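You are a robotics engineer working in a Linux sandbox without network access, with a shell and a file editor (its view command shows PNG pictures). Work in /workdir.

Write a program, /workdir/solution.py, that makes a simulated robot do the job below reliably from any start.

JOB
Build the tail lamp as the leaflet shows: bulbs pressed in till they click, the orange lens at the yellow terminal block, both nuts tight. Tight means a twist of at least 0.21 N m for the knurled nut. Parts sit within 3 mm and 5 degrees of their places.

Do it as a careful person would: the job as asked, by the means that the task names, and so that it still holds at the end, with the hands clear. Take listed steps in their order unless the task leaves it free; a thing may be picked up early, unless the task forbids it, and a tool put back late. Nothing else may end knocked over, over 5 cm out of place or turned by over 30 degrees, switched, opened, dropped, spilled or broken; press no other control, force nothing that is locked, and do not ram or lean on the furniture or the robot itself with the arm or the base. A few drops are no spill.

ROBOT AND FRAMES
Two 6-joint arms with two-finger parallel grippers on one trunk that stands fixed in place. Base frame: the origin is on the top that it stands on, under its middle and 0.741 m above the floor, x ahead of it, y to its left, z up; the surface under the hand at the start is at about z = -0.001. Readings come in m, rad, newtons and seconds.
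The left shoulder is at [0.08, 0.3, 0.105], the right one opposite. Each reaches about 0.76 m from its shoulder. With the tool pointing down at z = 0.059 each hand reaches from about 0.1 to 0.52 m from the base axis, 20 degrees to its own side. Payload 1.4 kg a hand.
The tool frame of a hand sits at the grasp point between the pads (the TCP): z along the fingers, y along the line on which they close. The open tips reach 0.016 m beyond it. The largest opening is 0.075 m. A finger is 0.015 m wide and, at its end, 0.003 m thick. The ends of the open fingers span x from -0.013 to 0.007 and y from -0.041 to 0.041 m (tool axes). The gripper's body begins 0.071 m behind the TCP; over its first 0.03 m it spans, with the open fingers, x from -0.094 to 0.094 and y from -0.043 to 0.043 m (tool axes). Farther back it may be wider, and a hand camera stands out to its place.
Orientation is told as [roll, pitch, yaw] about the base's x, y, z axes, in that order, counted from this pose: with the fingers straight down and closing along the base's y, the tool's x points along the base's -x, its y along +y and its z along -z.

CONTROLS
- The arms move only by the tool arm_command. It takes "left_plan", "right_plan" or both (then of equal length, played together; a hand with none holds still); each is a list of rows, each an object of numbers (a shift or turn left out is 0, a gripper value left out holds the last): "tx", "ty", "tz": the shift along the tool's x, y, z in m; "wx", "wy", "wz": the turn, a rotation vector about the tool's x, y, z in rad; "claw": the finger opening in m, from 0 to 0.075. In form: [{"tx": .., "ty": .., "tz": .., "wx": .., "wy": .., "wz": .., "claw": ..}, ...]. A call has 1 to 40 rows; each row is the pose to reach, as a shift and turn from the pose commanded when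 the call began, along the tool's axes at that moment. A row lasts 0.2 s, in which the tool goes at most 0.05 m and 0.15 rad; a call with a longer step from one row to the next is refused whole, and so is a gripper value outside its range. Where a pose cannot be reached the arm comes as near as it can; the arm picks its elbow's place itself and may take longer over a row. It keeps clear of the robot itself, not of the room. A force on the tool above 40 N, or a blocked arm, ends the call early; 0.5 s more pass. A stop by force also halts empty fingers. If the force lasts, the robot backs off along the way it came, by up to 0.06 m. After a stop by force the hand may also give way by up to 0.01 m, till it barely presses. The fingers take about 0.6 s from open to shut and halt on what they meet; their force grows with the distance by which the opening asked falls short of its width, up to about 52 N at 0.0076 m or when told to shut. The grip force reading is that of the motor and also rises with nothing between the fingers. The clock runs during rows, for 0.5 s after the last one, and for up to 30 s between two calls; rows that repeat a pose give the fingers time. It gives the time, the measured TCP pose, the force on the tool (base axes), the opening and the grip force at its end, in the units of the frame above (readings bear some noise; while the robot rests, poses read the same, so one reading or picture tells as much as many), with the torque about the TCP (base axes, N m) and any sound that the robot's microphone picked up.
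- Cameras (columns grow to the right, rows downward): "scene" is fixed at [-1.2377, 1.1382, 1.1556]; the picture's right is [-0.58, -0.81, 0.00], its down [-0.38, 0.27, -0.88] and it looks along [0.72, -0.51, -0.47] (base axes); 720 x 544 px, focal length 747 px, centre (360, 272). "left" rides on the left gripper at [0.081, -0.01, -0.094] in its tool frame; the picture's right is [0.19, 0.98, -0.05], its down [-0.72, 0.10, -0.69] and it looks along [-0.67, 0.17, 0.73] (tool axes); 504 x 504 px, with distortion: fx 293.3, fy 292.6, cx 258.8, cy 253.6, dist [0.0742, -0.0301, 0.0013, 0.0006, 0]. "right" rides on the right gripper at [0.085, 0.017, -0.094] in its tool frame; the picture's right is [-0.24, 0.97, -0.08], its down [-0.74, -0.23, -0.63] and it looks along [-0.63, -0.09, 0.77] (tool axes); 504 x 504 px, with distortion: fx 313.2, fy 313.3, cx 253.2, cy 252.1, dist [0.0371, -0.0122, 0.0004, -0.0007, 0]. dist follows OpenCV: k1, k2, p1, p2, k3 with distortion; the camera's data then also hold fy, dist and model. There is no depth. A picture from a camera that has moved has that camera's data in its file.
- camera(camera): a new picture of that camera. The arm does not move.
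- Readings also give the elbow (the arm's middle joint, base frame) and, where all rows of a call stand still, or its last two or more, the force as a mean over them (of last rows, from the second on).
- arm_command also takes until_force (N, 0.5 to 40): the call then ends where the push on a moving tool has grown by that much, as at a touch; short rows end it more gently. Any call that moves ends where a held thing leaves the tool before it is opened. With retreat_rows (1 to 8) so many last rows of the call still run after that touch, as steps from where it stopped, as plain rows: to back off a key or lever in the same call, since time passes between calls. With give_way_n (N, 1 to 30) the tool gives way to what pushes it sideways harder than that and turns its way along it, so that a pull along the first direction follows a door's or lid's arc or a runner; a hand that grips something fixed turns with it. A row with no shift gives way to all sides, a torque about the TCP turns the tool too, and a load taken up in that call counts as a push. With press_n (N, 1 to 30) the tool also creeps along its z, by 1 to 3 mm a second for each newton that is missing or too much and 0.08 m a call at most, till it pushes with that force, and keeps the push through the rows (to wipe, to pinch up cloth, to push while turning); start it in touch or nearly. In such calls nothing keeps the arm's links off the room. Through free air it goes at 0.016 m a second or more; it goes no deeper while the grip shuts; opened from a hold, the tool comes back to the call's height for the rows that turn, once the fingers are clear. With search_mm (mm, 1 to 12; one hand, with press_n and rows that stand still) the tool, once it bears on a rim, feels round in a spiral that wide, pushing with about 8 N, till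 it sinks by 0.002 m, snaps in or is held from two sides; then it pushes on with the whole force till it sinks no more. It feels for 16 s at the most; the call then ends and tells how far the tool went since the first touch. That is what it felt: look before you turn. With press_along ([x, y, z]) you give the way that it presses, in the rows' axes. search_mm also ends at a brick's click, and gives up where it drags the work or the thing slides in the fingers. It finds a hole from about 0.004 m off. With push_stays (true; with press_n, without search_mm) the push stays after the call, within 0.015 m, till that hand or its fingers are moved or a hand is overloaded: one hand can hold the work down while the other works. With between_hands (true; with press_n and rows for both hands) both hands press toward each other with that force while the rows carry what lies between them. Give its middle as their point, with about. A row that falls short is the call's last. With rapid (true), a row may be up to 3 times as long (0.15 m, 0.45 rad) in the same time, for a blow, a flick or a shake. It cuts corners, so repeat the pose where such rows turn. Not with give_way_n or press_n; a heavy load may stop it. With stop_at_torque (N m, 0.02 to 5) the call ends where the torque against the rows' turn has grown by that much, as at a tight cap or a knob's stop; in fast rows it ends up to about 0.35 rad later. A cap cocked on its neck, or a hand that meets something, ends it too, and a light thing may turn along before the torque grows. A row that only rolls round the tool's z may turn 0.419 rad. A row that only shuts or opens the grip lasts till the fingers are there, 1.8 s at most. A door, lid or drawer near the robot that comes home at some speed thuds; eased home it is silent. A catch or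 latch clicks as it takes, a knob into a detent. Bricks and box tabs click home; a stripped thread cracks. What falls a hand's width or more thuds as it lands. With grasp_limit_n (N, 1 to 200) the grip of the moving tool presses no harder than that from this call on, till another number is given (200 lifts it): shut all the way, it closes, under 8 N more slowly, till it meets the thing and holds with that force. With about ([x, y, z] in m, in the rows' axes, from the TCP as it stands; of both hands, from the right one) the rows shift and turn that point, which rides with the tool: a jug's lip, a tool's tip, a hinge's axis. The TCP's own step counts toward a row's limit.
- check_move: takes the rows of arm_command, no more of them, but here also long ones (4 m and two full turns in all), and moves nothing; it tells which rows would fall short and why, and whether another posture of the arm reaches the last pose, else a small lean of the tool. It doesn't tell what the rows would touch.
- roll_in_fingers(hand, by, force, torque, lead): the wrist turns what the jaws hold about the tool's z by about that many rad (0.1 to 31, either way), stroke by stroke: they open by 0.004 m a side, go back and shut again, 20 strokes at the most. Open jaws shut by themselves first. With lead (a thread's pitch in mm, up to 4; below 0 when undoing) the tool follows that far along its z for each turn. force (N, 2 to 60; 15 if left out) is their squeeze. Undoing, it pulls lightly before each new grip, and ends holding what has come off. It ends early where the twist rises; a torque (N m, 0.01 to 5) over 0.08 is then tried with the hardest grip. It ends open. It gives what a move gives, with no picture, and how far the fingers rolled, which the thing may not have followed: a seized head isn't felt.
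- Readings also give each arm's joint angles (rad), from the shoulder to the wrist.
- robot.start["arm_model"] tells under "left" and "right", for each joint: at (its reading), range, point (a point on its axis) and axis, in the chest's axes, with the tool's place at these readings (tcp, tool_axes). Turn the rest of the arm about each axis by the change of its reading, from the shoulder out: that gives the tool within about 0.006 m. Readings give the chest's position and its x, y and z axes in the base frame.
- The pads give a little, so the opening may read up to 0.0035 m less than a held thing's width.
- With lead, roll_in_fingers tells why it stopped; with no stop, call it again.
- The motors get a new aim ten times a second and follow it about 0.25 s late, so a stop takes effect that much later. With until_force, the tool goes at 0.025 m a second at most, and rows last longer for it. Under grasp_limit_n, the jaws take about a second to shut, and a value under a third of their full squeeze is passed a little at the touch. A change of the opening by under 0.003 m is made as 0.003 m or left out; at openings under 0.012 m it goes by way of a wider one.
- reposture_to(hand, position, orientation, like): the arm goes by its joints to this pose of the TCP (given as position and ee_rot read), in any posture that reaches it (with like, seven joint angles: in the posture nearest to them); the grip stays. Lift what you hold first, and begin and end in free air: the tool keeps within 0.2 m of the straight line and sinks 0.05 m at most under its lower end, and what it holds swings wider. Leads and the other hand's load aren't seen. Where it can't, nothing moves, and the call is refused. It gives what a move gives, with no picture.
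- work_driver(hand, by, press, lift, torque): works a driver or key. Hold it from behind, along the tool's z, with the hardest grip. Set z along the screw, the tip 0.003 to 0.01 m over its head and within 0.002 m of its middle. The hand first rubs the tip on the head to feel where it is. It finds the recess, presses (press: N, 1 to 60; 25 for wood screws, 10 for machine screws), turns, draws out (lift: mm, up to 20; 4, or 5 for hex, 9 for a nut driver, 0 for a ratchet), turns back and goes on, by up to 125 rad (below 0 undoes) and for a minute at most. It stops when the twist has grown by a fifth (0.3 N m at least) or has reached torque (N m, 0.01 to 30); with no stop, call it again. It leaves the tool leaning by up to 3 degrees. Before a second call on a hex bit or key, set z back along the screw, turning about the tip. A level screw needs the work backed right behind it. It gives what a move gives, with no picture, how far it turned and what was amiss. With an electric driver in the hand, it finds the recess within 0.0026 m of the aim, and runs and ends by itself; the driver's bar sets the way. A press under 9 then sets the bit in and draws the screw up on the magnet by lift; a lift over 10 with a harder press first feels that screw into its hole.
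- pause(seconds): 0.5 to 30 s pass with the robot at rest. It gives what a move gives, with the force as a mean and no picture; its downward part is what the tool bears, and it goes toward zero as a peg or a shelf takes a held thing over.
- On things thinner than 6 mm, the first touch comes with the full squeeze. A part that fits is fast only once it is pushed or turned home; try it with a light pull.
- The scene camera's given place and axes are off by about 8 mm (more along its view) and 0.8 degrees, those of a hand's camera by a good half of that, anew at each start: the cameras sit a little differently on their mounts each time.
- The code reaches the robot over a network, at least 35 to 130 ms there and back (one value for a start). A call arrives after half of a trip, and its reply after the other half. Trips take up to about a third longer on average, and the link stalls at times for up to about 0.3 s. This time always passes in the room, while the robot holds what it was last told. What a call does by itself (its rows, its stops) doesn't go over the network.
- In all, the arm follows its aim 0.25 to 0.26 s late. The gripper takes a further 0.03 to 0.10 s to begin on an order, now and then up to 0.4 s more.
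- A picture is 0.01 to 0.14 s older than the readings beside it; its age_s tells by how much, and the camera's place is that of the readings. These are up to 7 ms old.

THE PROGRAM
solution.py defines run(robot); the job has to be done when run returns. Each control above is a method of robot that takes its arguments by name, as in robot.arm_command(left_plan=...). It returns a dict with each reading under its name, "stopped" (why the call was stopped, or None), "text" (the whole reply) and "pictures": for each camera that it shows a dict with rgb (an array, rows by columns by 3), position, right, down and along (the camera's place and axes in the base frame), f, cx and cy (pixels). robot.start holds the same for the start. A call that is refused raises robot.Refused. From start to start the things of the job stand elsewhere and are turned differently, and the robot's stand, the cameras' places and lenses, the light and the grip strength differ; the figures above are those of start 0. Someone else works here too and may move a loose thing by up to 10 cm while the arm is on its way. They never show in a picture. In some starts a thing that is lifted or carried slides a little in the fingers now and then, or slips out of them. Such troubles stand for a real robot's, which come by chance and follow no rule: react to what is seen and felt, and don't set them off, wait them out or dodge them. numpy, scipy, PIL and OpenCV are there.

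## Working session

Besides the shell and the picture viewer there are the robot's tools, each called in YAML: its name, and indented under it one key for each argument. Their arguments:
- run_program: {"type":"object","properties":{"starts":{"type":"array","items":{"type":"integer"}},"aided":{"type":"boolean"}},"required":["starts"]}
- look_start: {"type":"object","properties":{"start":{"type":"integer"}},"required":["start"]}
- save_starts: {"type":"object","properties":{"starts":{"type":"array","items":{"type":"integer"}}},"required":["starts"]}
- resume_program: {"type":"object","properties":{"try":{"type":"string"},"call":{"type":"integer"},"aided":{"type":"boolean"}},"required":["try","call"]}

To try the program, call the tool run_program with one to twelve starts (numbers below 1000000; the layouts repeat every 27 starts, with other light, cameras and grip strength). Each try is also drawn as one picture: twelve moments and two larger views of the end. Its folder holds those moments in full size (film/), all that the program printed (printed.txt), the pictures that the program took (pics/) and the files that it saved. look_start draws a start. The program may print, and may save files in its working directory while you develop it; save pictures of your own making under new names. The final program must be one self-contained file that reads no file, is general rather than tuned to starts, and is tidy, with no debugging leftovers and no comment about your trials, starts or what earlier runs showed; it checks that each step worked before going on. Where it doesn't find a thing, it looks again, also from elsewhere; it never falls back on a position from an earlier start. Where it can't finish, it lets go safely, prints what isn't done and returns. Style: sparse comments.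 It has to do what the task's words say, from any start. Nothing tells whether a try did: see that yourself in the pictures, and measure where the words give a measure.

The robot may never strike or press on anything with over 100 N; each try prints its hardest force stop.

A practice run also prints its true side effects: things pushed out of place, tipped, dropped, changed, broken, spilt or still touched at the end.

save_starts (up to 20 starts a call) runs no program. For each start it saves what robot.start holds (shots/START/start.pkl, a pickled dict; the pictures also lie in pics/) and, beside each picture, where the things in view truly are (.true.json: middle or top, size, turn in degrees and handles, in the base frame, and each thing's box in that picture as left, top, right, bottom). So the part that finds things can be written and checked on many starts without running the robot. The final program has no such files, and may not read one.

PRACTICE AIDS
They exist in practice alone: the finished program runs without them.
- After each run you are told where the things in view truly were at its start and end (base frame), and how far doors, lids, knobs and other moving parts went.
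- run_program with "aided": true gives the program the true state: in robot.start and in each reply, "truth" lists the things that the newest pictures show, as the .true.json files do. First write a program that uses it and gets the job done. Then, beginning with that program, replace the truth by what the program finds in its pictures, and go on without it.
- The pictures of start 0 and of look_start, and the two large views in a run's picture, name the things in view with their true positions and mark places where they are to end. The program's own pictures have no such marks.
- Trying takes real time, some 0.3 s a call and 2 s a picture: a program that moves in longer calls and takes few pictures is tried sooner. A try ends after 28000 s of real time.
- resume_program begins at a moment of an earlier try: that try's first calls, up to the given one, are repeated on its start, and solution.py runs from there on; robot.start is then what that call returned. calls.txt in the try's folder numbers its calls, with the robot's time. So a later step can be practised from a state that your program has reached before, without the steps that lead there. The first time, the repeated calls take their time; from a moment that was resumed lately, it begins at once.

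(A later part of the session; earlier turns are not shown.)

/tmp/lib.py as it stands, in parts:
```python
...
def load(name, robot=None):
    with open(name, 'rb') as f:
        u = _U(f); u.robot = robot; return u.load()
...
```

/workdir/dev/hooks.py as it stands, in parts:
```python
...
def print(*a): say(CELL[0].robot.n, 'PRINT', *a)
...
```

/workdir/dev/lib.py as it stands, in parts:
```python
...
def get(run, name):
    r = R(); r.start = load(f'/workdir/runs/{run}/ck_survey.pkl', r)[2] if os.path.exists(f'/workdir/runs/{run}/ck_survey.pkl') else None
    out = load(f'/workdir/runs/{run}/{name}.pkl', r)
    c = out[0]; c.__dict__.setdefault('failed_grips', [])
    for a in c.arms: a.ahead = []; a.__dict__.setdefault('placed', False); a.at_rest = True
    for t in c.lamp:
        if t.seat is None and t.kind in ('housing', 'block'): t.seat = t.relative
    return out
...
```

run_program:
  starts: [246,247,248,249,250,251,252,269]

```text
start 246: the program ran to its end; ended at 1153 s after 887 calls; force stops 0; side effects: none; picture: runs/062_start246/film.png
truly, at the start (base frame, m): lamp housing middle [0.206, 0.182, 0.028], turned -90.0 degrees; reflector plate middle [0.201, -0.254, 0.014], turned -90.0 degrees; cork gasket middle [0.285, -0.254, 0.015], turned 90.0 degrees; lamp bezel middle [0.365, -0.254, 0.013], turned 90.0 degrees; orange lens middle [0.323, 0.121, 0.015], turned 26.0 degrees; red lens middle [0.402, 0.272, 0.015], turned -96.0 degrees; white lens middle [0.33, 0.197, 0.015], turned -55.0 degrees; push-in bulb middle [0.309, 0.36, 0.011], turned 83.0 degrees; push-in bulb middle [0.393, 0.322, 0.011], turned 6.0 degrees; knurled nut middle [0.401, 0.381, 0.009], turned -54.0 degrees; lamp board middle [0.278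, 0.251, 0.002], turned -90.0 degrees; plate board middle [0.278, -0.254, 0.003], turned -90.0 degrees; tail lamp leaflet middle [0.567, 0.04, 0.126], turned -88.0 degrees
truly, at the end (base frame, m): lamp housing middle [0.206, 0.182, 0.028], turned -90.0 degrees; reflector plate middle [0.213, 0.182, 0.027], turned -90.0 degrees; cork gasket middle [0.214, 0.183, 0.032], turned 90.0 degrees; lamp bezel middle [0.365, -0.254, 0.013], turned 90.0 degrees; orange lens middle [0.081, 0.419, 0.014], turned -152.0 degrees; red lens middle [0.335, 0.427, 0.015], turned -60.0 degrees; white lens middle [0.33, 0.197, 0.015], turned -55.0 degrees; knurled nut middle [0.251, 0.416, 0.009], turned -108.0 degrees; plate board middle [0.278, -0.254, 0.003], turned -90.0 degrees; lamp board middle [0.278, 0.251, 0.002], turned -90.0 degrees; tail lamp leaflet middle [0.567, 0.04, 0.126], turned -88.0 degrees

start 247: the program ran to its end; ended at 1294 s after 862 calls; force stops 0; side effects: none; picture: runs/062_start247/film.png
truly, at the start (base frame, m): lamp housing middle [0.269, 0.203, 0.028], turned -91.0 degrees; reflector plate middle [0.255, -0.236, 0.016], turned -91.0 degrees; cork gasket middle [0.329, -0.241, 0.017], turned -94.0 degrees; lamp bezel middle [0.408, -0.24, 0.015], turned 89.0 degrees; orange lens middle [0.397, 0.137, 0.015], turned 168.0 degrees; red lens middle [0.452, 0.295, 0.015], turned 17.0 degrees; white lens middle [0.367, 0.255, 0.015], turned -85.0 degrees; push-in bulb middle [0.271, 0.386, 0.019], turned 14.0 degrees; push-in bulb middle [0.353, 0.332, 0.012], turned -37.0 degrees; push-in bulb middle [0.43, 0.359, 0.012], turned -69.0 degrees; knurled nut middle [0.33, 0.428, 0.01], turned -97.0 degrees; knurled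 nut middle [0.439, 0.477, 0.002], turned -66.0 degrees; lamp board middle [0.338, 0.267, 0.003], turned -91.0 degrees; plate board middle [0.327, -0.238, 0.004], turned -91.0 degrees; tail lamp leaflet middle [0.626, 0.029, 0.128], turned -91.0 degrees
truly, at the end (base frame, m): lamp housing middle [0.268, 0.203, 0.028], turned -92.0 degrees; reflector plate middle [0.275, 0.202, 0.027], turned -92.0 degrees; cork gasket middle [0.275, 0.203, 0.031], turned -91.0 degrees; lamp bezel middle [0.275, 0.202, 0.038], turned 89.0 degrees; orange lens middle [0.276, 0.255, 0.042], turned 172.0 degrees; red lens middle [0.276, 0.203, 0.042], turned -53.0 degrees; white lens middle [0.273, 0.151, 0.042], turned -140.0 degrees; knurled nut middle [0.273, 0.099, 0.049], turned -93.0 degrees; plate board middle [0.327, -0.238, 0.004], turned -91.0 degrees; lamp board middle [0.338, 0.267, 0.003], turned -91.0 degrees; tail lamp leaflet middle [0.626, 0.029, 0.128], turned -91.0 degrees

start 248: the program ran to its end; ended at 1358 s after 875 calls; force stops 0; side effects: none; picture: runs/062_start248/film.png
truly, at the start (base frame, m): lamp housing middle [0.282, 0.136, 0.035], turned -95.0 degrees; reflector plate middle [0.244, -0.298, 0.019], turned -95.0 degrees; cork gasket middle [0.318, -0.302, 0.02], turned 87.0 degrees; lamp bezel middle [0.392, -0.312, 0.018], turned 85.0 degrees; red lens middle [0.477, 0.256, 0.022], turned -10.0 degrees; white lens middle [0.396, 0.111, 0.022], turned 103.0 degrees; push-in bulb middle [0.317, 0.313, 0.026], turned 53.0 degrees; push-in bulb middle [0.35, 0.325, 0.018], turned -150.0 degrees; push-in bulb middle [0.548, 0.349, 0.01], turned -128.0 degrees; knurled nut middle [0.322, 0.423, 0.009], turned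 39.0 degrees; knurled nut middle [0.436, 0.388, 0.016], turned -129.0 degrees; plate board middle [0.313, -0.304, 0.008], turned -95.0 degrees; lamp board middle [0.361, 0.199, 0.008], turned -95.0 degrees; tail lamp leaflet middle [0.631, -0.063, 0.133], turned -96.0 degrees
truly, at the end (base frame, m): lamp housing middle [0.283, 0.136, 0.035], turned -96.0 degrees; reflector plate middle [0.291, 0.135, 0.034], turned -95.0 degrees; cork gasket middle [0.29, 0.135, 0.039], turned 85.0 degrees; lamp bezel middle [0.291, 0.135, 0.046], turned 84.0 degrees; orange lens middle [0.296, 0.191, 0.05], turned 144.0 degrees; red lens middle [0.29, 0.136, 0.05], turned -81.0 degrees; white lens middle [0.285, 0.08, 0.05], turned 67.0 degrees; knurled nut middle [0.28, 0.025, 0.057], turned 63.0 degrees; knurled nut middle [0.301, 0.247, 0.057], turned -68.0 degrees; plate board middle [0.313, -0.304, 0.008], turned -95.0 degrees; lamp board middle [0.361, 0.199, 0.008], turned -95.0 degrees; tail lamp leaflet middle [0.631, -0.063, 0.133], turned -96.0 degrees

start 249: the program ran to its end; ended at 1279 s after 859 calls; force stops 0; side effects: none; picture: runs/062_start249/film.png
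truly, at the start (base frame, m): lamp housing middle [0.245, 0.174, 0.032], turned -92.0 degrees; reflector plate middle [0.227, -0.259, 0.014], turned -92.0 degrees; cork gasket middle [0.311, -0.267, 0.015], turned 89.0 degrees; lamp bezel middle [0.394, -0.265, 0.013], turned 88.0 degrees; orange lens middle [0.358, 0.157, 0.018], turned -13.0 degrees; red lens middle [0.393, 0.276, 0.018], turned 5.0 degrees; white lens middle [0.344, 0.074, 0.018], turned 37.0 degrees; push-in bulb middle [0.242, 0.362, 0.022], turned 80.0 degrees; push-in bulb middle [0.309, 0.322, 0.014], turned -91.0 degrees; push-in bulb middle [0.423, 0.357, 0.013], turned 1.0 degrees; knurled nut middle [0.265, 0.409, 0.012], turned 22.0 degrees; knurled nut middle [0.451, 0.404, 0.012], turned 1.0 degrees; lamp board middle [0.323, 0.243, 0.004], turned -92.0 degrees; plate board middle [0.305, -0.262, 0.004], turned -92.0 degrees; tail lamp leaflet middle [0.605, 0.016, 0.128], turned -93.0 degrees
truly, at the end (base frame, m): lamp housing middle [0.246, 0.174, 0.032], turned -92.0 degrees; reflector plate middle [0.254, 0.173, 0.03], turned -92.0 degrees; cork gasket middle [0.254, 0.173, 0.035], turned 88.0 degrees; lamp bezel middle [0.254, 0.173, 0.042], turned 88.0 degrees; orange lens middle [0.257, 0.231, 0.047], turned -9.0 degrees; red lens middle [0.254, 0.173, 0.047], turned 13.0 degrees; white lens middle [0.252, 0.115, 0.047], turned -1.0 degrees; knurled nut middle [0.258, 0.289, 0.055], turned 120.0 degrees; knurled nut middle [0.25, 0.058, 0.055], turned -160.0 degrees; plate board middle [0.305, -0.262, 0.004], turned -92.0 degrees; lamp board middle [0.323, 0.243, 0.004], turned -92.0 degrees; tail lamp leaflet middle [0.605, 0.016, 0.128], turned -93.0 degrees

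start 250: the program ran to its end; ended at 1408 s after 954 calls; force stops 0; side effects: none; picture: runs/062_start250/film.png
truly, at the start (base frame, m): lamp housing middle [0.25, 0.168, 0.026], turned -91.0 degrees; reflector plate middle [0.234, -0.27, 0.012], turned -91.0 degrees; cork gasket middle [0.316, -0.272, 0.013], turned 89.0 degrees; lamp bezel middle [0.399, -0.273, 0.011], turned -90.0 degrees; orange lens middle [0.335, 0.045, 0.013], turned 32.0 degrees; red lens middle [0.456, 0.286, 0.01], turned -131.0 degrees; white lens middle [0.343, 0.171, 0.013], turned 56.0 degrees; push-in bulb middle [0.322, 0.337, 0.017], turned 26.0 degrees; push-in bulb middle [0.36, 0.302, 0.01], turned -25.0 degrees; knurled nut middle [0.403, 0.439, 0.001], turned 44.0 degrees; lamp board middle [0.32, 0.233, 0.001], turned -91.0 degrees; plate board middle [0.311, -0.272, 0.001], turned -91.0 degrees; tail lamp leaflet middle [0.611, 0.089, 0.125], turned -91.0 degrees
truly, at the end (base frame, m): lamp housing middle [0.251, 0.168, 0.026], turned -91.0 degrees; reflector plate middle [0.258, 0.168, 0.025], turned -91.0 degrees; cork gasket middle [0.259, 0.168, 0.029], turned 89.0 degrees; lamp bezel middle [0.258, 0.168, 0.036], turned -91.0 degrees; orange lens middle [0.259, 0.22, 0.04], turned 63.0 degrees; red lens middle [0.258, 0.168, 0.04], turned 156.0 degrees; white lens middle [0.257, 0.115, 0.04], turned 12.0 degrees; knurled nut middle [0.256, 0.063, 0.047], turned 118.0 degrees; plate board middle [0.311, -0.272, 0.001], turned -91.0 degrees; lamp board middle [0.321, 0.233, 0.001], turned -91.0 degrees; tail lamp leaflet middle [0.611, 0.089, 0.125], turned -91.0 degrees

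start 251: the program ran to its end; ended at 1452 s after 927 calls; force stops 0; side effects: none; picture: runs/062_start251/film.png
truly, at the start (base frame, m): lamp housing middle [0.217, 0.119, 0.03], turned -90.0 degrees; reflector plate middle [0.207, -0.318, 0.015], turned -90.0 degrees; cork gasket middle [0.291, -0.323, 0.016], turned -92.0 degrees; lamp bezel middle [0.372, -0.319, 0.014], turned 90.0 degrees; orange lens middle [0.315, 0.122, 0.017], turned -4.0 degrees; red lens middle [0.427, 0.229, 0.014], turned 137.0 degrees; white lens middle [0.327, 0.03, 0.017], turned -13.0 degrees; push-in bulb middle [0.338, 0.323, 0.013], turned 79.0 degrees; knurled nut middle [0.278, 0.347, 0.011], turned 155.0 degrees; knurled nut middle [0.428, 0.349, 0.004], turned 142.0 degrees; plate board middle [0.284, -0.319, 0.004], turned -90.0 degrees; lamp board middle [0.288, 0.186, 0.004], turned -90.0 degrees; tail lamp leaflet middle [0.576, -0.036, 0.129], turned -90.0 degrees
truly, at the end (base frame, m): lamp housing middle [0.217, 0.12, 0.03], turned -90.0 degrees; cork gasket middle [0.225, 0.12, 0.033], turned 89.0 degrees; lamp bezel middle [0.225, 0.121, 0.04], turned -91.0 degrees; orange lens middle [0.225, 0.174, 0.044], turned 7.0 degrees; red lens middle [0.225, 0.12, 0.044], turned 90.0 degrees; white lens middle [0.225, 0.067, 0.044], turned -52.0 degrees; knurled nut middle [0.224, 0.012, 0.052], turned -102.0 degrees; plate board middle [0.284, -0.319, 0.004], turned -90.0 degrees; lamp board middle [0.288, 0.186, 0.004], turned -90.0 degrees; tail lamp leaflet middle [0.576, -0.036, 0.129], turned -90.0 degrees

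start 252: the program ran to its end; ended at 1389 s after 892 calls; force stops 0; side effects: none; picture: runs/062_start252/film.png
truly, at the start (base frame, m): lamp housing middle [0.25, 0.132, 0.032], turned -89.0 degrees; reflector plate middle [0.25, -0.307, 0.02], turned -89.0 degrees; cork gasket middle [0.335, -0.304, 0.02], turned 92.0 degrees; lamp bezel middle [0.411, -0.304, 0.019], turned 91.0 degrees; white lens middle [0.348, 0.189, 0.019], turned -157.0 degrees; push-in bulb middle [0.264, 0.302, 0.023], turned 133.0 degrees; push-in bulb middle [0.335, 0.283, 0.016], turned -169.0 degrees; push-in bulb middle [0.451, 0.253, 0.011], turned -61.0 degrees; knurled nut middle [0.291, 0.357, 0.014], turned 73.0 degrees; knurled nut middle [0.42, 0.358, 0.014], turned -144.0 degrees; plate board middle [0.326, -0.306, 0.008], turned -89.0 degrees; lamp board middle [0.317, 0.199, 0.007], turned -89.0 degrees; tail lamp leaflet middle [0.611, -0.016, 0.131], turned -89.0 degrees
truly, at the end (base frame, m): lamp housing middle [0.25, 0.132, 0.032], turned -89.0 degrees; cork gasket middle [0.259, 0.132, 0.035], turned -89.0 degrees; lamp bezel middle [0.258, 0.132, 0.042], turned -89.0 degrees; red lens middle [0.259, 0.132, 0.046], turned 42.0 degrees; white lens middle [0.259, 0.079, 0.046], turned 161.0 degrees; knurled nut middle [0.259, 0.027, 0.053], turned 8.0 degrees; plate board middle [0.326, -0.306, 0.008], turned -89.0 degrees; lamp board middle [0.318, 0.199, 0.007], turned -89.0 degrees; tail lamp leaflet middle [0.611, -0.016, 0.131], turned -89.0 degrees

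start 269: the program ran to its end; ended at 1411 s after 928 calls; force stops 0; side effects: none; picture: runs/062_start269/film.png
truly, at the start (base frame, m): lamp housing middle [0.272, 0.146, 0.027], turned -93.0 degrees; reflector plate middle [0.237, -0.29, 0.012], turned -93.0 degrees; cork gasket middle [0.325, -0.293, 0.013], turned 90.0 degrees; lamp bezel middle [0.407, -0.3, 0.012], turned 87.0 degrees; orange lens middle [0.375, 0.154, 0.014], turned -170.0 degrees; red lens middle [0.458, 0.22, 0.014], turned 37.0 degrees; white lens middle [0.359, 0.067, 0.014], turned -75.0 degrees; push-in bulb middle [0.295, 0.343, 0.018], turned -124.0 degrees; push-in bulb middle [0.331, 0.32, 0.018], turned -71.0 degrees; push-in bulb middle [0.411, 0.271, 0.01], turned 90.0 degrees; knurled nut middle [0.333, 0.375, 0.008], turned -42.0 degrees; knurled nut middle [0.432, 0.386, 0.008], turned 51.0 degrees; plate board middle [0.317, -0.295, 0.002], turned -93.0 degrees; lamp board middle [0.347, 0.21, 0.001], turned -93.0 degrees; tail lamp leaflet middle [0.623, -0.039, 0.125], turned -92.0 degrees
truly, at the end (base frame, m): lamp housing middle [0.272, 0.146, 0.027], turned -93.0 degrees; cork gasket middle [0.279, 0.145, 0.031], turned 87.0 degrees; lamp bezel middle [0.279, 0.145, 0.037], turned 87.0 degrees; red lens middle [0.279, 0.145, 0.042], turned -25.0 degrees; white lens middle [0.275, 0.09, 0.042], turned -103.0 degrees; knurled nut middle [0.273, 0.036, 0.049], turned 161.0 degrees; plate board middle [0.32, -0.296, 0.002], turned -93.0 degrees; lamp board middle [0.347, 0.209, 0.001], turned -93.0 degrees; tail lamp leaflet middle [0.623, -0.039, 0.125], turned -92.0 degrees
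```

```bash
cd /workdir; for s in 247 248 249 250 251 252 269; do echo == $s; grep PRINT runs/062_start$s/log.txt; done; echo; grep -E 'STEP|GRASP|PRINT|SEARCH|VERIFY|track grasp' runs/062_start246/log.txt | cut -c1-170
```

```text
== 247
682 PRINT Setback: the nut is no longer where it was seen.
862 PRINT The tail lamp is built.
== 248
875 PRINT The tail lamp is built.
== 249
428 PRINT Setback: the red lens is no longer where it was seen.
859 PRINT The tail lamp is built.
== 250
954 PRINT The tail lamp is built.
== 251
927 PRINT The tail lamp is built.
== 252
892 PRINT The tail lamp is built.
== 269
590 PRINT Setback: the bezel was stuck where it lay.
928 PRINT The tail lamp is built.

104 SEARCH reflector [array([ 194.86, -257.87,   15.93])] [0.8  0.38 0.32] cpu 12
104 SEARCH gasket [array([ 279.05, -258.62,   17.81])] [0.75 0.3  0.08] cpu 12
104 SEARCH bezel [array([ 358.95, -259.43,   16.89])] [0.61 0.3  0.25] cpu 13
123 SEARCH orange lens [array([319.52, 116.91,  14.82])] [0.8  0.16 0.03] cpu 15
123 SEARCH red lens [array([400.55, 267.62,  14.37])] [0.74 0.74 0.21] cpu 17
123 SEARCH white lens [array([327.44, 193.51,  14.93])] [0.79 0.27 0.11] cpu 20
123 SEARCH bulb [array([306.96, 349.4 ,  13.36]), array([223.87, 335.47,  28.42]), array([384.48, 317.19,  13.75])] [0.69 0.68 0.67 0.55 0.43] cpu 26
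123 SEARCH nut [array([399.98, 377.14,  11.8 ]), array([249.82, 413.02,  11.41])] [0.85 0.81 0.31 0.29] cpu 28
123 STEP reflector 0 cpu 28
125 GRASP right reflector [ 194.86 -257.87   15.93] [0.01 0.   1.  ] cost 4.4 tilt -20.0 gap 68
  track grasp reflector 0.96 credit 0.99 [ -0.33  -0.25   0.1   -9.33 -13.98  -1.1 ]
140 PRINT Setback: the left arm has no clear way.
148 STEP reflector 0 cpu 34
156 SEARCH reflector [array([ 195.16, -257.86,   15.68])] [0.69 0.69 0.47] cpu 40
156 GRASP right reflector [ 195.16 -257.86   15.68] [-0.01  0.01  1.  ] cost 4.5 tilt -20.0 gap 67
  track grasp reflector 0.96 credit 1.01 [ 0.51 -0.55  0.46 -1.5   0.61 -4.56]
204 VERIFY reflector 0.84 [-0.67 -0.04 24.87] ax [-0.01 -0.51] yaw 179.97
204 STEP bulb -56.0 cpu 44
206 GRASP left bulb [223.87 335.47  28.42] [-0.  0.  1.] cost 1.6 tilt 0.0 gap 38
  track grasp bulb 0.63 credit 0.63 [ 0.7   0.43  0.3  11.31 -2.27  0.16]
244 VERIFY bulb 0.77 [-56.08  -0.79  13.99] ax [0.57 2.66] yaw 87.93
244 STEP bulb 0.0 cpu 47
246 GRASP left bulb [384.48 317.19  13.75] [-0.96 -0.1   0.25] cost 5.7 tilt 37.0 gap 30
  track grasp bulb 0.71 credit 0.66 [-0.48 -2.21  0.4  30.55 41.8   8.71]
266 GRASP left bulb [338.23 424.74  30.2 ] [-0.02  0.01  1.  ] cost 1.2 tilt -5.0 gap 38
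  track grasp bulb 0.71 credit 0.71 [-3.82  1.58 -0.83 18.27 11.52  3.32]
304 VERIFY bulb 0.72 [ 0.21 -0.94 13.61] ax [0.04 2.2 ] yaw 73.31
304 STEP bulb 56.0 cpu 50
306 GRASP left bulb [306.96 349.4   13.36] [-0.13 -0.96  0.24] cost 8.7 tilt 55.0 gap 27
  track grasp bulb 0.75 credit 0.75 [ 0.75 -0.11  1.13 12.58 -2.44 -5.9 ]
334 SEARCH bulb [array([335.87, 421.85,  14.98])] [0.64 0.62 0.28] cpu 62
334 GRASP left bulb [335.87 421.85  14.98] [-0.73  0.63  0.27] cost 4.2 tilt -33.0 gap 38
  track grasp bulb 0.88 credit 0.88 [  1.22   1.38  -0.28  -4.32   4.06 -48.14]
353 GRASP left bulb [371.83  71.01  29.87] [ 0. -0.  1.] cost 1.5 tilt -10.0 gap 38
  track grasp bulb 0.70 credit 0.70 [ -3.32   2.73   0.19   8.86  26.76 -16.29]
398 VERIFY bulb 0.67 [55.73  0.11 14.46] ax [0.61 0.11] yaw 37.92
398 STEP gasket 0 cpu 66
400 GRASP right gasket [ 279.05 -258.62   17.81] [-0.02  0.01  1.  ] cost 3.3 tilt -20.0 gap 71
  track grasp gasket 0.97 credit 1.01 [-0.18  0.1  -0.44 -1.58  9.4   0.35]
439 VERIFY gasket 0.86 [ 0.26  0.5  29.01] ax [-0.04 -0.04] yaw 179.92
439 STEP orange lens -56.0 cpu 71
442 GRASP left orange lens [319.52 116.91  14.82] [-0.01  0.01  1.  ] cost 1.3 tilt -5.0 gap 56
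  track grasp orange lens 0.83 credit 0.83 [  0.42  -0.17  -0.28  -7.78  10.71 -60.07]
505 VERIFY orange lens 0.78 [-56.36  -0.11  28.2 ] ax [ 0.37 -0.4 ] yaw 79.68
505 STEP red lens 0.0 cpu 79
508 GRASP left red lens [400.55 267.62  14.37] [-0.01  0.01  1.  ] cost 1.4 tilt -5.0 gap 56
  track grasp red lens 0.75 credit 0.75 [ 0.13  0.42  0.33 -7.18  6.67 11.17]
556 PRINT Setback: the orange lens is no longer in its seat.
569 STEP orange lens -56.0 cpu 85
579 SEARCH orange lens [] [0.27 0.24 0.24] cpu 88
587 SEARCH orange lens [] [0.37 0.31 0.31] cpu 93
596 SEARCH orange lens [] [0.34 0.28 0.11] cpu 94
604 SEARCH orange lens [] [0.17 0.14 0.14] cpu 96
612 SEARCH orange lens [] [0.06 0.04] cpu 97
620 SEARCH orange lens [] [0.11 0.07 0.05] cpu 98
628 SEARCH orange lens [] [0.35 0.33 0.32] cpu 99
636 SEARCH orange lens [] [0.26 0.24 0.21] cpu 100
644 SEARCH orange lens [] [0.29 0.21 0.19] cpu 101
655 SEARCH orange lens [] [0.08 0.06] cpu 101
663 SEARCH orange lens [] [0.35 0.2 ] cpu 101
673 SEARCH orange lens [] [0.31 0.25 0.21] cpu 102
681 SEARCH orange lens [] [0.19] cpu 102
681 PRINT Setback: the orange lens was not found.
681 STEP orange lens -56.0 cpu 102
692 SEARCH orange lens [] [0.28 0.24 0.22] cpu 107
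700 SEARCH orange lens [] [0.17 0.14 0.12] cpu 110
709 SEARCH orange lens [] [0.34 0.21 0.19] cpu 112
717 SEARCH orange lens [] [0.2  0.16 0.15] cpu 114
725 SEARCH orange lens [] [0.18 0.07 0.06] cpu 115
733 SEARCH orange lens [] [0.17 0.1 ] cpu 115
741 SEARCH orange lens [] [0.38 0.36 0.17] cpu 117
749 SEARCH orange lens [] [0.33 0.32 0.28] cpu 118
757 SEARCH orange lens [] [0.25 0.2  0.18] cpu 118
768 SEARCH orange lens [] [] cpu 119
776 SEARCH orange lens [] [0.33 0.29 0.18] cpu 120
788 SEARCH orange lens [] [] cpu 121
796 SEARCH orange lens [] [0.1] cpu 121
796 PRINT Setback: the orange lens was not found.
796 STEP orange lens -56.0 cpu 121
807 SEARCH orange lens [] [0.28 0.27 0.26] cpu 124
815 SEARCH orange lens [] [0.36 0.25 0.22] cpu 128
823 SEARCH orange lens [array([ 80.03, 417.94,  14.88])] [0.67 0.67 0.65] cpu 131
823 GRASP left orange lens [ 80.03 417.94  14.88] [ 0.52 -0.82 -0.24] cost 8.6 tilt 56.0 gap 61
827 PRINT Setback: the left arm was stopped on its way.
830 STEP orange lens -56.0 cpu 131
830 GRASP left orange lens [ 80.03 417.94  14.88] [ 0.52 -0.82 -0.24] cost 8.6 tilt 56.0 gap 61
  track grasp orange lens 0.75 credit 0.75 [ -0.97   2.38  -0.41 -25.04  28.4   10.16]
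845 PRINT Setback: the orange lens could not be reached as it lies.
848 STEP orange lens -56.0 cpu 132
857 SEARCH orange lens [array([ 79.99, 418.12,  14.94])] [0.65 0.65 0.08] cpu 134
857 GRASP left orange lens [ 79.99 418.12  14.94] [ 0.51 -0.83 -0.24] cost 3.6 tilt 54.0 gap 64
861 PRINT Setback: the left arm has no clear way.
861 STEP orange lens -56.0 cpu 134
861 GRASP left orange lens [ 79.99 418.12  14.94] [ 0.51 -0.83 -0.24] cost 3.6 tilt 54.0 gap 64
865 PRINT Setback: the left arm has no clear way.
865 STEP orange lens -56.0 cpu 134
865 GRASP left orange lens [ 79.99 418.12  14.94] [ 0.51 -0.83 -0.24] cost 3.6 tilt 54.0 gap 64
869 PRINT Setback: the left arm has no clear way.
869 STEP orange lens -56.0 cpu 135
869 GRASP left orange lens [ 79.99 418.12  14.94] [ 0.51 -0.83 -0.24] cost 3.6 tilt 54.0 gap 64
873 PRINT Setback: the left arm has no clear way.
873 STEP orange lens -56.0 cpu 135
873 GRASP left orange lens [ 79.99 418.12  14.94] [ 0.51 -0.83 -0.24] cost 3.6 tilt 54.0 gap 64
877 PRINT Setback: the left arm has no clear way.
877 STEP orange lens -56.0 cpu 136
877 GRASP left orange lens [ 79.99 418.12  14.94] [ 0.51 -0.83 -0.24] cost 3.6 tilt 54.0 gap 64
881 PRINT Setback: the left arm has no clear way.
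881 STEP orange lens -56.0 cpu 136
881 GRASP left orange lens [ 79.99 418.12  14.94] [ 0.51 -0.83 -0.24] cost 3.6 tilt 54.0 gap 64
885 PRINT Setback: the left arm has no clear way.
885 PRINT Stopped: too many attempts failed.
887 PRINT Not fitted: orange lens, red lens, white lens, bezel, nut, nut.
```

View /workdir/runs/062_start246/film.png

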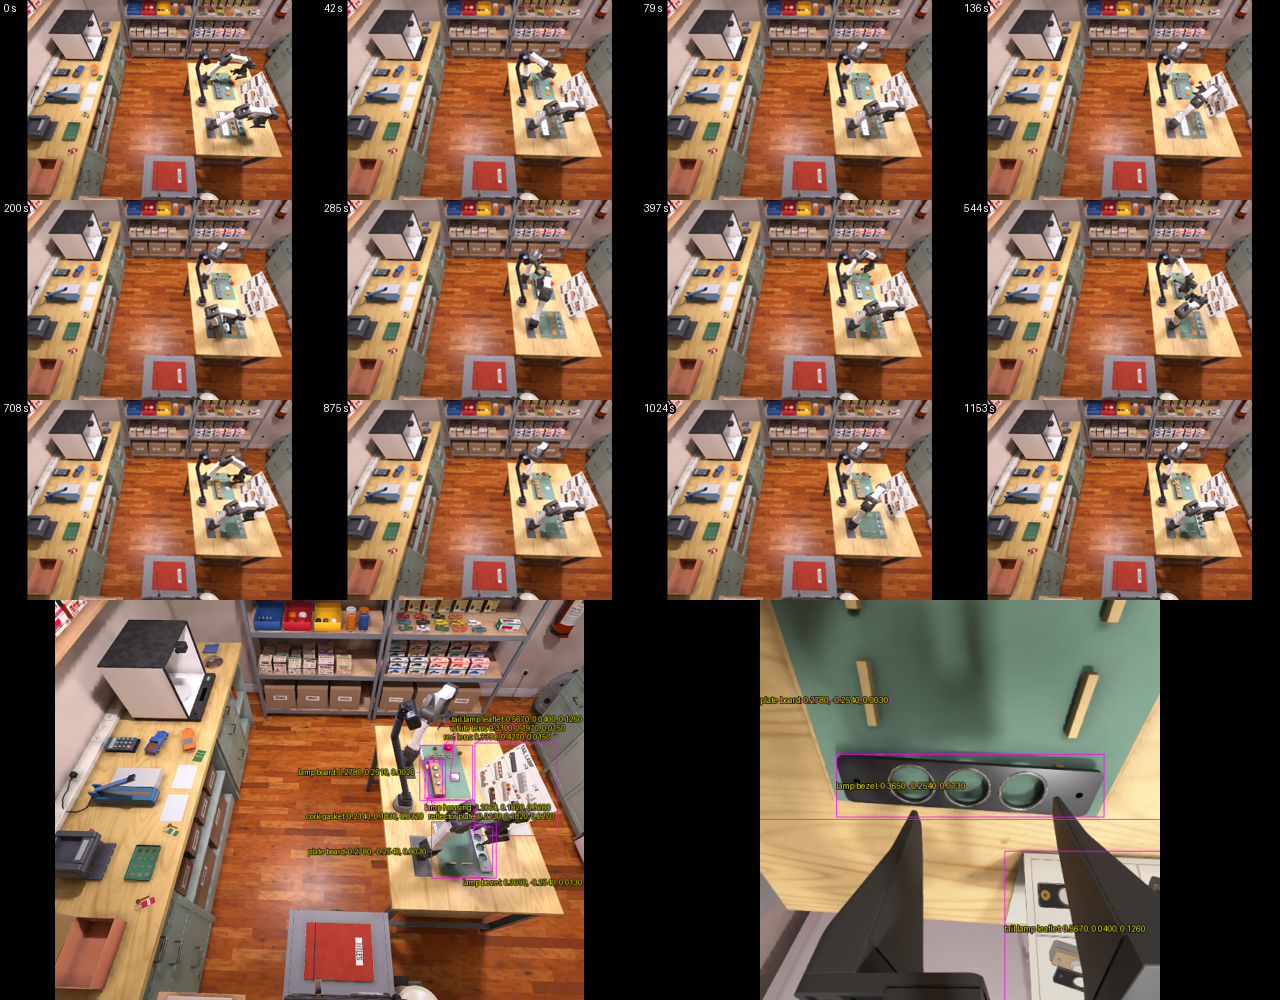

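```bash
cd /workdir; awk '/^439 STEP/,/^569 STEP/' runs/062_start246/log.txt | cut -c1-210; ls runs/062_start246/o05[0-5]*; cat crop2.py
```

```text
439 STEP orange lens -56.0 cpu 71
CHECKPOINT 439 439
442 GRASP left orange lens [319.52 116.91  14.82] [-0.01  0.01  1.  ] cost 1.3 tilt -5.0 gap 56
  track grasp orange lens 0.83 credit 0.83 [  0.42  -0.17  -0.28  -7.78  10.71 -60.07]
448   settle left 0.9 -> 0.9 in 0 [-0.39 -1.21 -1.1 ]
451   settle left 1.8 -> 0.9 in 2 [0.16 1.07 0.35]
CHECKPOINT 462 462
466 observe orange lens [-54.37  -2.13  66.56] ax [-0.96  0.54] yaw 83.88 sup [  0.72  70.     0.52 100.     0.61  44.     0.81  33.  ] trim [-0.   -0.21 -0.32 -1.32  0.88 -0.25] grip [ 1.49 -0.03 28.8 ] [-0.32
471 observe orange lens [-56.62   0.18  32.57] ax [1.28 1.07] yaw 82.29 sup [ 0.72 68.    0.43 80.    0.72 42.    0.82 29.  ] trim [-0.17 -0.01 -0.23  0.    2.37 -0.16] grip [ 1.34  0.47 29.72] [-1.41  6.52  2.
475 observe orange lens [-56.4    0.05  49.59] ax [-0.56 -0.54] yaw 79.71 sup [ 0.67 72.    0.67 99.    0.6  43.    0.82 29.  ] trim [ 0.09 -0.02 -0.29  0.29  1.89 -1.82] grip [ 1.78  0.03 28.42] [-0.32  5.86  
480 observe orange lens [-56.21  -1.21  33.67] ax [0.32 0.92] yaw 79.85 sup [ 0.69 66.    0.7  76.    0.73 42.    0.83 25.  ] trim [ 0.03  0.55 -0.24  0.01  2.06  1.99] grip [ 2.05  0.1  28.64] [-0.44  6.87  4.
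484 observe orange lens [-56.36  -0.37  48.98] ax [ 0.02 -0.6 ] yaw 81.75 sup [  0.69  71.     0.65 100.     0.62  43.     0.82  29.  ] trim [-0.27 -0.87 -0.46 -1.53  1.3  -6.61] grip [ 1.72  0.13 28.43] [-0.65
489 observe orange lens [-56.95  -0.64  33.73] ax [-0.01  0.82] yaw 80.62 sup [ 0.69 67.    0.71 78.    0.7  42.    0.8  26.  ] trim [-0.43 -0.13 -0.08 -0.56  1.7  -2.16] grip [ 2.03  0.03 28.51] [-0.2   6.97  
493 observe orange lens [-55.65   1.02  48.61] ax [-0.07 -0.54] yaw 79.83 sup [  0.75  71.     0.69 101.     0.68  43.     0.82  29.  ] trim [-0.12 -0.36 -0.37 -1.35  1.73 -1.05] grip [ 1.95 -0.07 28.37] [-0.15
498 observe orange lens [-55.98   0.38  27.86] ax [0.32 0.7 ] yaw 79.47 sup [ 0.79 52.    0.54 33.    0.68 43.    0.73 29.  ] trim [-0.46 -0.47 -0.37 -0.07  0.95 -4.3 ] grip [ 1.99  0.04 28.71] [-0.27  7.33  4.
  track verify orange lens 0.78 credit 0.78 [ 0.17  0.15 -0.22  6.38 -6.95  3.58]
505 VERIFY orange lens 0.78 [-56.36  -0.11  28.2 ] ax [ 0.37 -0.4 ] yaw 79.68
505 STEP red lens 0.0 cpu 79
CHECKPOINT 505 505
508 GRASP left red lens [400.55 267.62  14.37] [-0.01  0.01  1.  ] cost 1.4 tilt -5.0 gap 56
  track grasp red lens 0.75 credit 0.75 [ 0.13  0.42  0.33 -7.18  6.67 11.17]
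514   settle left 0.6 -> 0.6 in 0 [ 0.84  0.2  -0.91]
519   settle left 1.3 -> 0.7 in 4 [ 0.11 -0.83 -0.09]
CHECKPOINT 530 530
534 observe red lens [-1.5   4.79 66.35] ax [ 0.   -0.76] yaw 24.39 sup [ 0.8  72.    0.41 81.    0.41 32.    0.78 69.  ] trim [-0.03 -0.31 -0.22  0.4   0.03  0.66] grip [ 0.27  0.3  31.15] [-1.25  4.83  3.32] 
538 observe red lens [-1.5   0.76 57.94] ax [ 0.27 -0.25] yaw 24.60 sup [ 0.8  72.    0.4  79.    0.51 33.    0.74 65.  ] trim [-0.26 -0.32 -0.44  1.15  0.8  -0.06] grip [ 0.24  0.36 31.21] [-1.59  4.6   3.24] 
543 observe red lens [-1.52 -0.28 31.99] ax [1.36 0.55] yaw 24.53 sup [ 0.72 70.    0.45 64.    0.45 34.    0.78 54.  ] trim [ 0.03  0.16 -0.43  2.18  1.59  2.41] grip [ 0.45  0.49 31.29] [-1.45  5.83  3.5 ] H 
547 observe red lens [ 0.05 -1.1  48.35] ax [0.1  0.13] yaw 22.68 sup [ 0.81 74.    0.31 76.    0.43 33.    0.79 57.  ] trim [-0.06 -0.06 -0.29  1.91  0.88 -0.58] grip [ 0.7   0.27 31.04] [-1.12  5.89  5.2 ] H 
552 observe red lens [ 0.31 -0.95 32.15] ax [1.09 0.96] yaw 22.67 sup [ 0.72 71.    0.39 62.    0.47 34.    0.79 54.  ] trim [-0.65 -0.49 -0.27  1.16  2.78 -2.81] grip [ 1.03  0.22 30.92] [-0.8   7.38  5.2 ] H 
556 observe red lens [-1.62 -2.05 48.99] ax [8.18 7.17] yaw 20.60 sup [ 0.62 91.    0.33 70.    0.43 33.    0.74 56.  ] trim [ 0.09 -0.19 -0.08  1.12  0.08 -1.7 ] grip [ 3.83 -0.16 29.79] [ 2.4  17.74  6.2 ] H 
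556 PRINT Setback: the orange lens is no longer in its seat.
569 STEP orange lens -56.0 cpu 85
runs/062_start246/o0505_verify_orange_lens.jpg
runs/062_start246/o0513_grasp_red_lens.jpg
runs/062_start246/o0534_obs_red_lens.jpg
runs/062_start246/o0538_obs_red_lens.jpg
runs/062_start246/o0543_obs_red_lens.jpg
runs/062_start246/o0547_obs_red_lens.jpg
runs/062_start246/o0552_obs_red_lens.jpg
runs/062_start246/o0556_obs_red_lens.jpg
import sys,glob,cv2,numpy as np
cols,w=int(sys.argv[1]),int(sys.argv[2]); ims=[]
for a in sys.argv[3:]:
    for f in sorted(glob.glob('/workdir/runs/'+a)):
        im=cv2.imread(f); im=cv2.resize(im,(w,round(w*im.shape[0]/im.shape[1])),interpolation=cv2.INTER_AREA)
        cv2.putText(im,f.split('start')[-1][:28],(3,14),0,.5,(0,255,255),1); ims.append(im)
h=max(i.shape[0] for i in ims); ims=[np.vstack([i,np.zeros((h-i.shape[0],w,3),np.uint8)]) for i in ims]
while len(ims)%cols: ims.append(0*ims[0])
cv2.imwrite('/workdir/v/a.jpg',np.vstack([np.hstack(ims[i:i+cols]) for i in range(0,len(ims),cols)]))
```

```bash
cd /workdir; python3 crop2.py 1 1100 '062_start246/o0547*' '062_start246/o0552*' '062_start246/o0556*'; ls -la v/a.jpg
```

```text
-rw-r--r-- 1 agent agent 415587 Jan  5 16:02 v/a.jpg
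```

View /workdir/v/a.jpg

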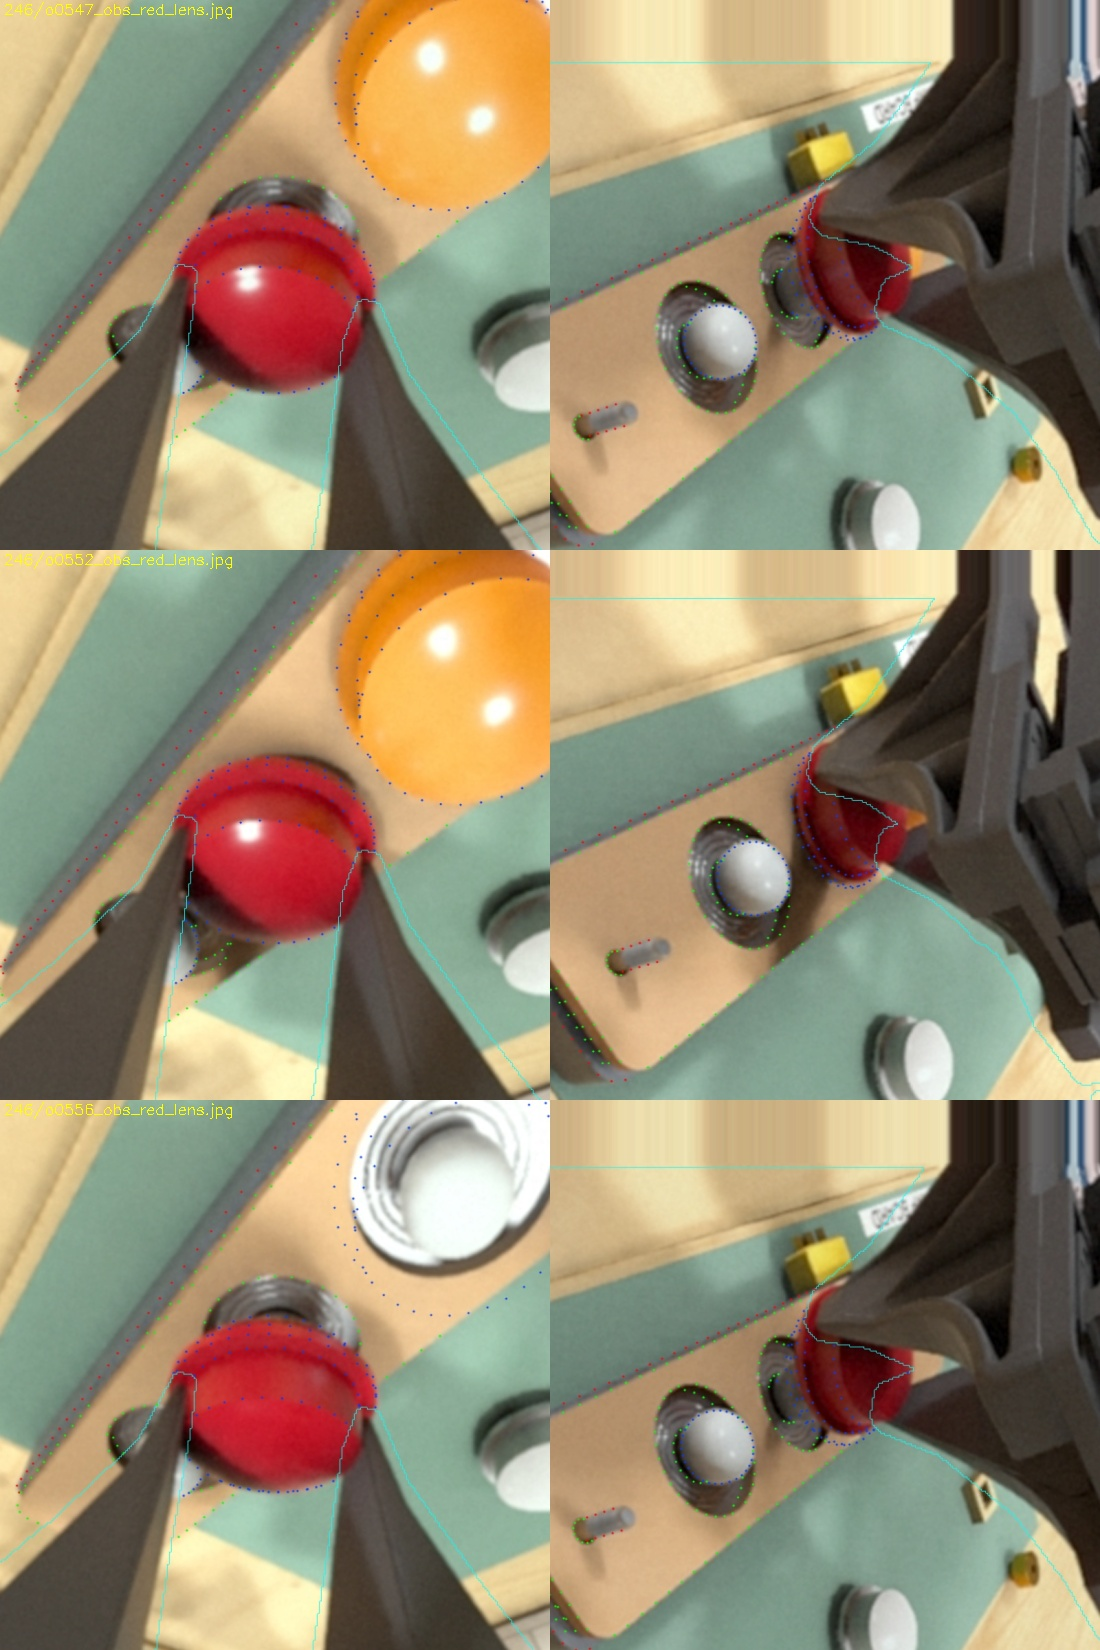

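```bash
cd /workdir/dev; cat > t82.py <<'EOF'
from lib import *
run, a, b = sys.argv[1], int(sys.argv[2]), int(sys.argv[3])
log = pickle.load(open(f'/workdir/runs/{run}/calls.pkl', 'rb'))
for n, name, k, r in log:
    if a <= n <= b:
        rows = k.get('left_plan') or k.get('right_plan') or []
        print(n, name, 'L' if 'left_plan' in k else 'R' if rows else '', f"t {r['time_s']:.1f}", np.array(r['left_position']) * 1e3, np.degrees(r['left_ee_rot']), 'F', r['left_contact_force'], 'gap', r['left_finger_gap'], r.get('heard'))
        if len(sys.argv) > 4:
            for row in rows: print('      ', np.array([row.get(x, 0) for x in ('tx', 'ty', 'tz', 'wx', 'wy', 'wz')]) * 1e3)
EOF
python3 t82.py 062_start246 538 556 1; ls ../runs/062_start246/ | grep -v -E '^(o0|d0|ck)'
```

```text
539 arm_command L t 736.0 [217.2 186.   70.1] [ -2.01  -3.21 -65.83] F [0.3, 0.2, 0.7] gap 0.0393 None
       [ 1.25  2.61  1.47 -7.39  1.6   0.05]
       [ 1.61  2.59  6.24 -2.44  4.77 -2.95]
       [ 1.58  1.96 12.16  2.56  2.54 -5.13]
       [ 1.51  1.51 16.08  4.33  1.89 -5.4 ]
       [ 1.51  1.3  18.04  5.02  1.65 -5.53]
540 arm_command L t 737.8 [217.1 185.6  62.9] [ -1.83  -3.38 -65.72] F [2.9, -0.1, 7.2] gap 0.0393 None
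       [ 0.66  1.17  0.43 -9.17  0.65  5.14]
       [ 1.09  1.32  3.54 -6.82  3.31  3.25]
       [ 1.37  1.65  7.41 -5.23  3.3   0.75]
       [ 1.07  1.29 10.99 -3.28  0.99  0.18]
       [ 0.89  1.04 13.38 -1.97 -0.55 -0.19]
       [ 0.81  0.9  14.57 -1.32 -1.32 -0.38]
541 pause  t 738.9 [217.1 185.6  62.9] [ -1.83  -3.38 -65.72] F [1.8, -0.1, 7.0] gap 0.0393 None
544 arm_command L t 741.4 [216.7 184.9  78.9] [ -1.72  -4.81 -65.72] F [0.6, -1.5, -1.4] gap 0.0393 None
       [-1.59  0.6  -7.66 -7.8  -8.85  2.77]
       [ -2.92   1.07 -15.39 -15.6  -17.7    5.51]
       [ -3.25   0.83 -19.06 -11.75 -25.4    6.74]
       [ -3.66   0.59 -24.65 -11.66 -33.96   8.29]
       [ -3.98   0.36 -28.38 -11.4  -39.84   8.43]
       [ -4.12   0.23 -30.24 -11.27 -42.78   8.5 ]
545 pause  t 742.5 [217.  185.2  78.9] [ -1.72  -4.81 -65.6 ] F [0.0, -0.3, -1.0] gap 0.0393 None
548 arm_command L t 744.6 [216.4 184.6  71.5] [ -1.72  -4.81 -65.78] F [0.8, 0.4, 1.1] gap 0.0393 None
       [ 3.01 -0.89  7.62 -0.69 18.6  -4.43]
       [ 3.   -0.89 11.17  0.27 22.4  -3.35]
       [ 2.84 -0.87 14.01 -0.69 22.38 -1.96]
       [ 2.77 -0.87 15.43 -1.17 22.36 -1.26]
549 arm_command L t 746.6 [217.3 184.5  62.4] [ -1.6   -4.98 -65.72] F [-0.5, 0.4, 7.0] gap 0.0393 None
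       [ 0.04  0.1  -0.9  -0.51 -6.66 -0.73]
       [ 0.95  0.29  2.34  1.81 -1.12 -1.32]
       [ 1.32  0.97  5.61  1.38 -0.63 -1.62]
       [ 1.46  1.38  8.79  0.81 -0.72 -0.75]
       [ 1.42  1.52 11.98  0.41 -0.78  1.14]
       [ 1.42  1.6  14.12  0.14 -0.82  2.41]
       [ 1.43  1.64 15.18  0.01 -0.84  3.04]
550 pause  t 747.8 [217.3 184.5  62.4] [ -1.6   -4.98 -65.72] F [-0.4, 0.1, 6.8] gap 0.0393 None
553 arm_command L t 750.3 [217.3 184.9  78.4] [ -1.43  -6.3  -65.89] F [-0.2, -2.2, -1.1] gap 0.0393 None
       [ -1.81   0.36  -7.52  -4.34 -11.99  -2.83]
       [ -3.36   0.59 -15.12  -8.68 -23.99  -5.63]
       [ -3.41   0.95 -18.9   -9.15 -30.59  -5.62]
       [ -3.7    0.77 -24.42  -8.97 -40.25  -3.73]
       [ -3.88   0.68 -28.13  -9.82 -46.23  -3.44]
       [ -3.9    0.7  -30.   -10.67 -48.99  -3.3 ]
554 pause  t 751.4 [217.3 184.9  78.3] [ -1.43  -6.3  -65.89] F [0.0, -1.3, -1.5] gap 0.0393 None
calls.pkl
calls.txt
film
film.png
log.txt
pics
printed.txt
solution.py
```

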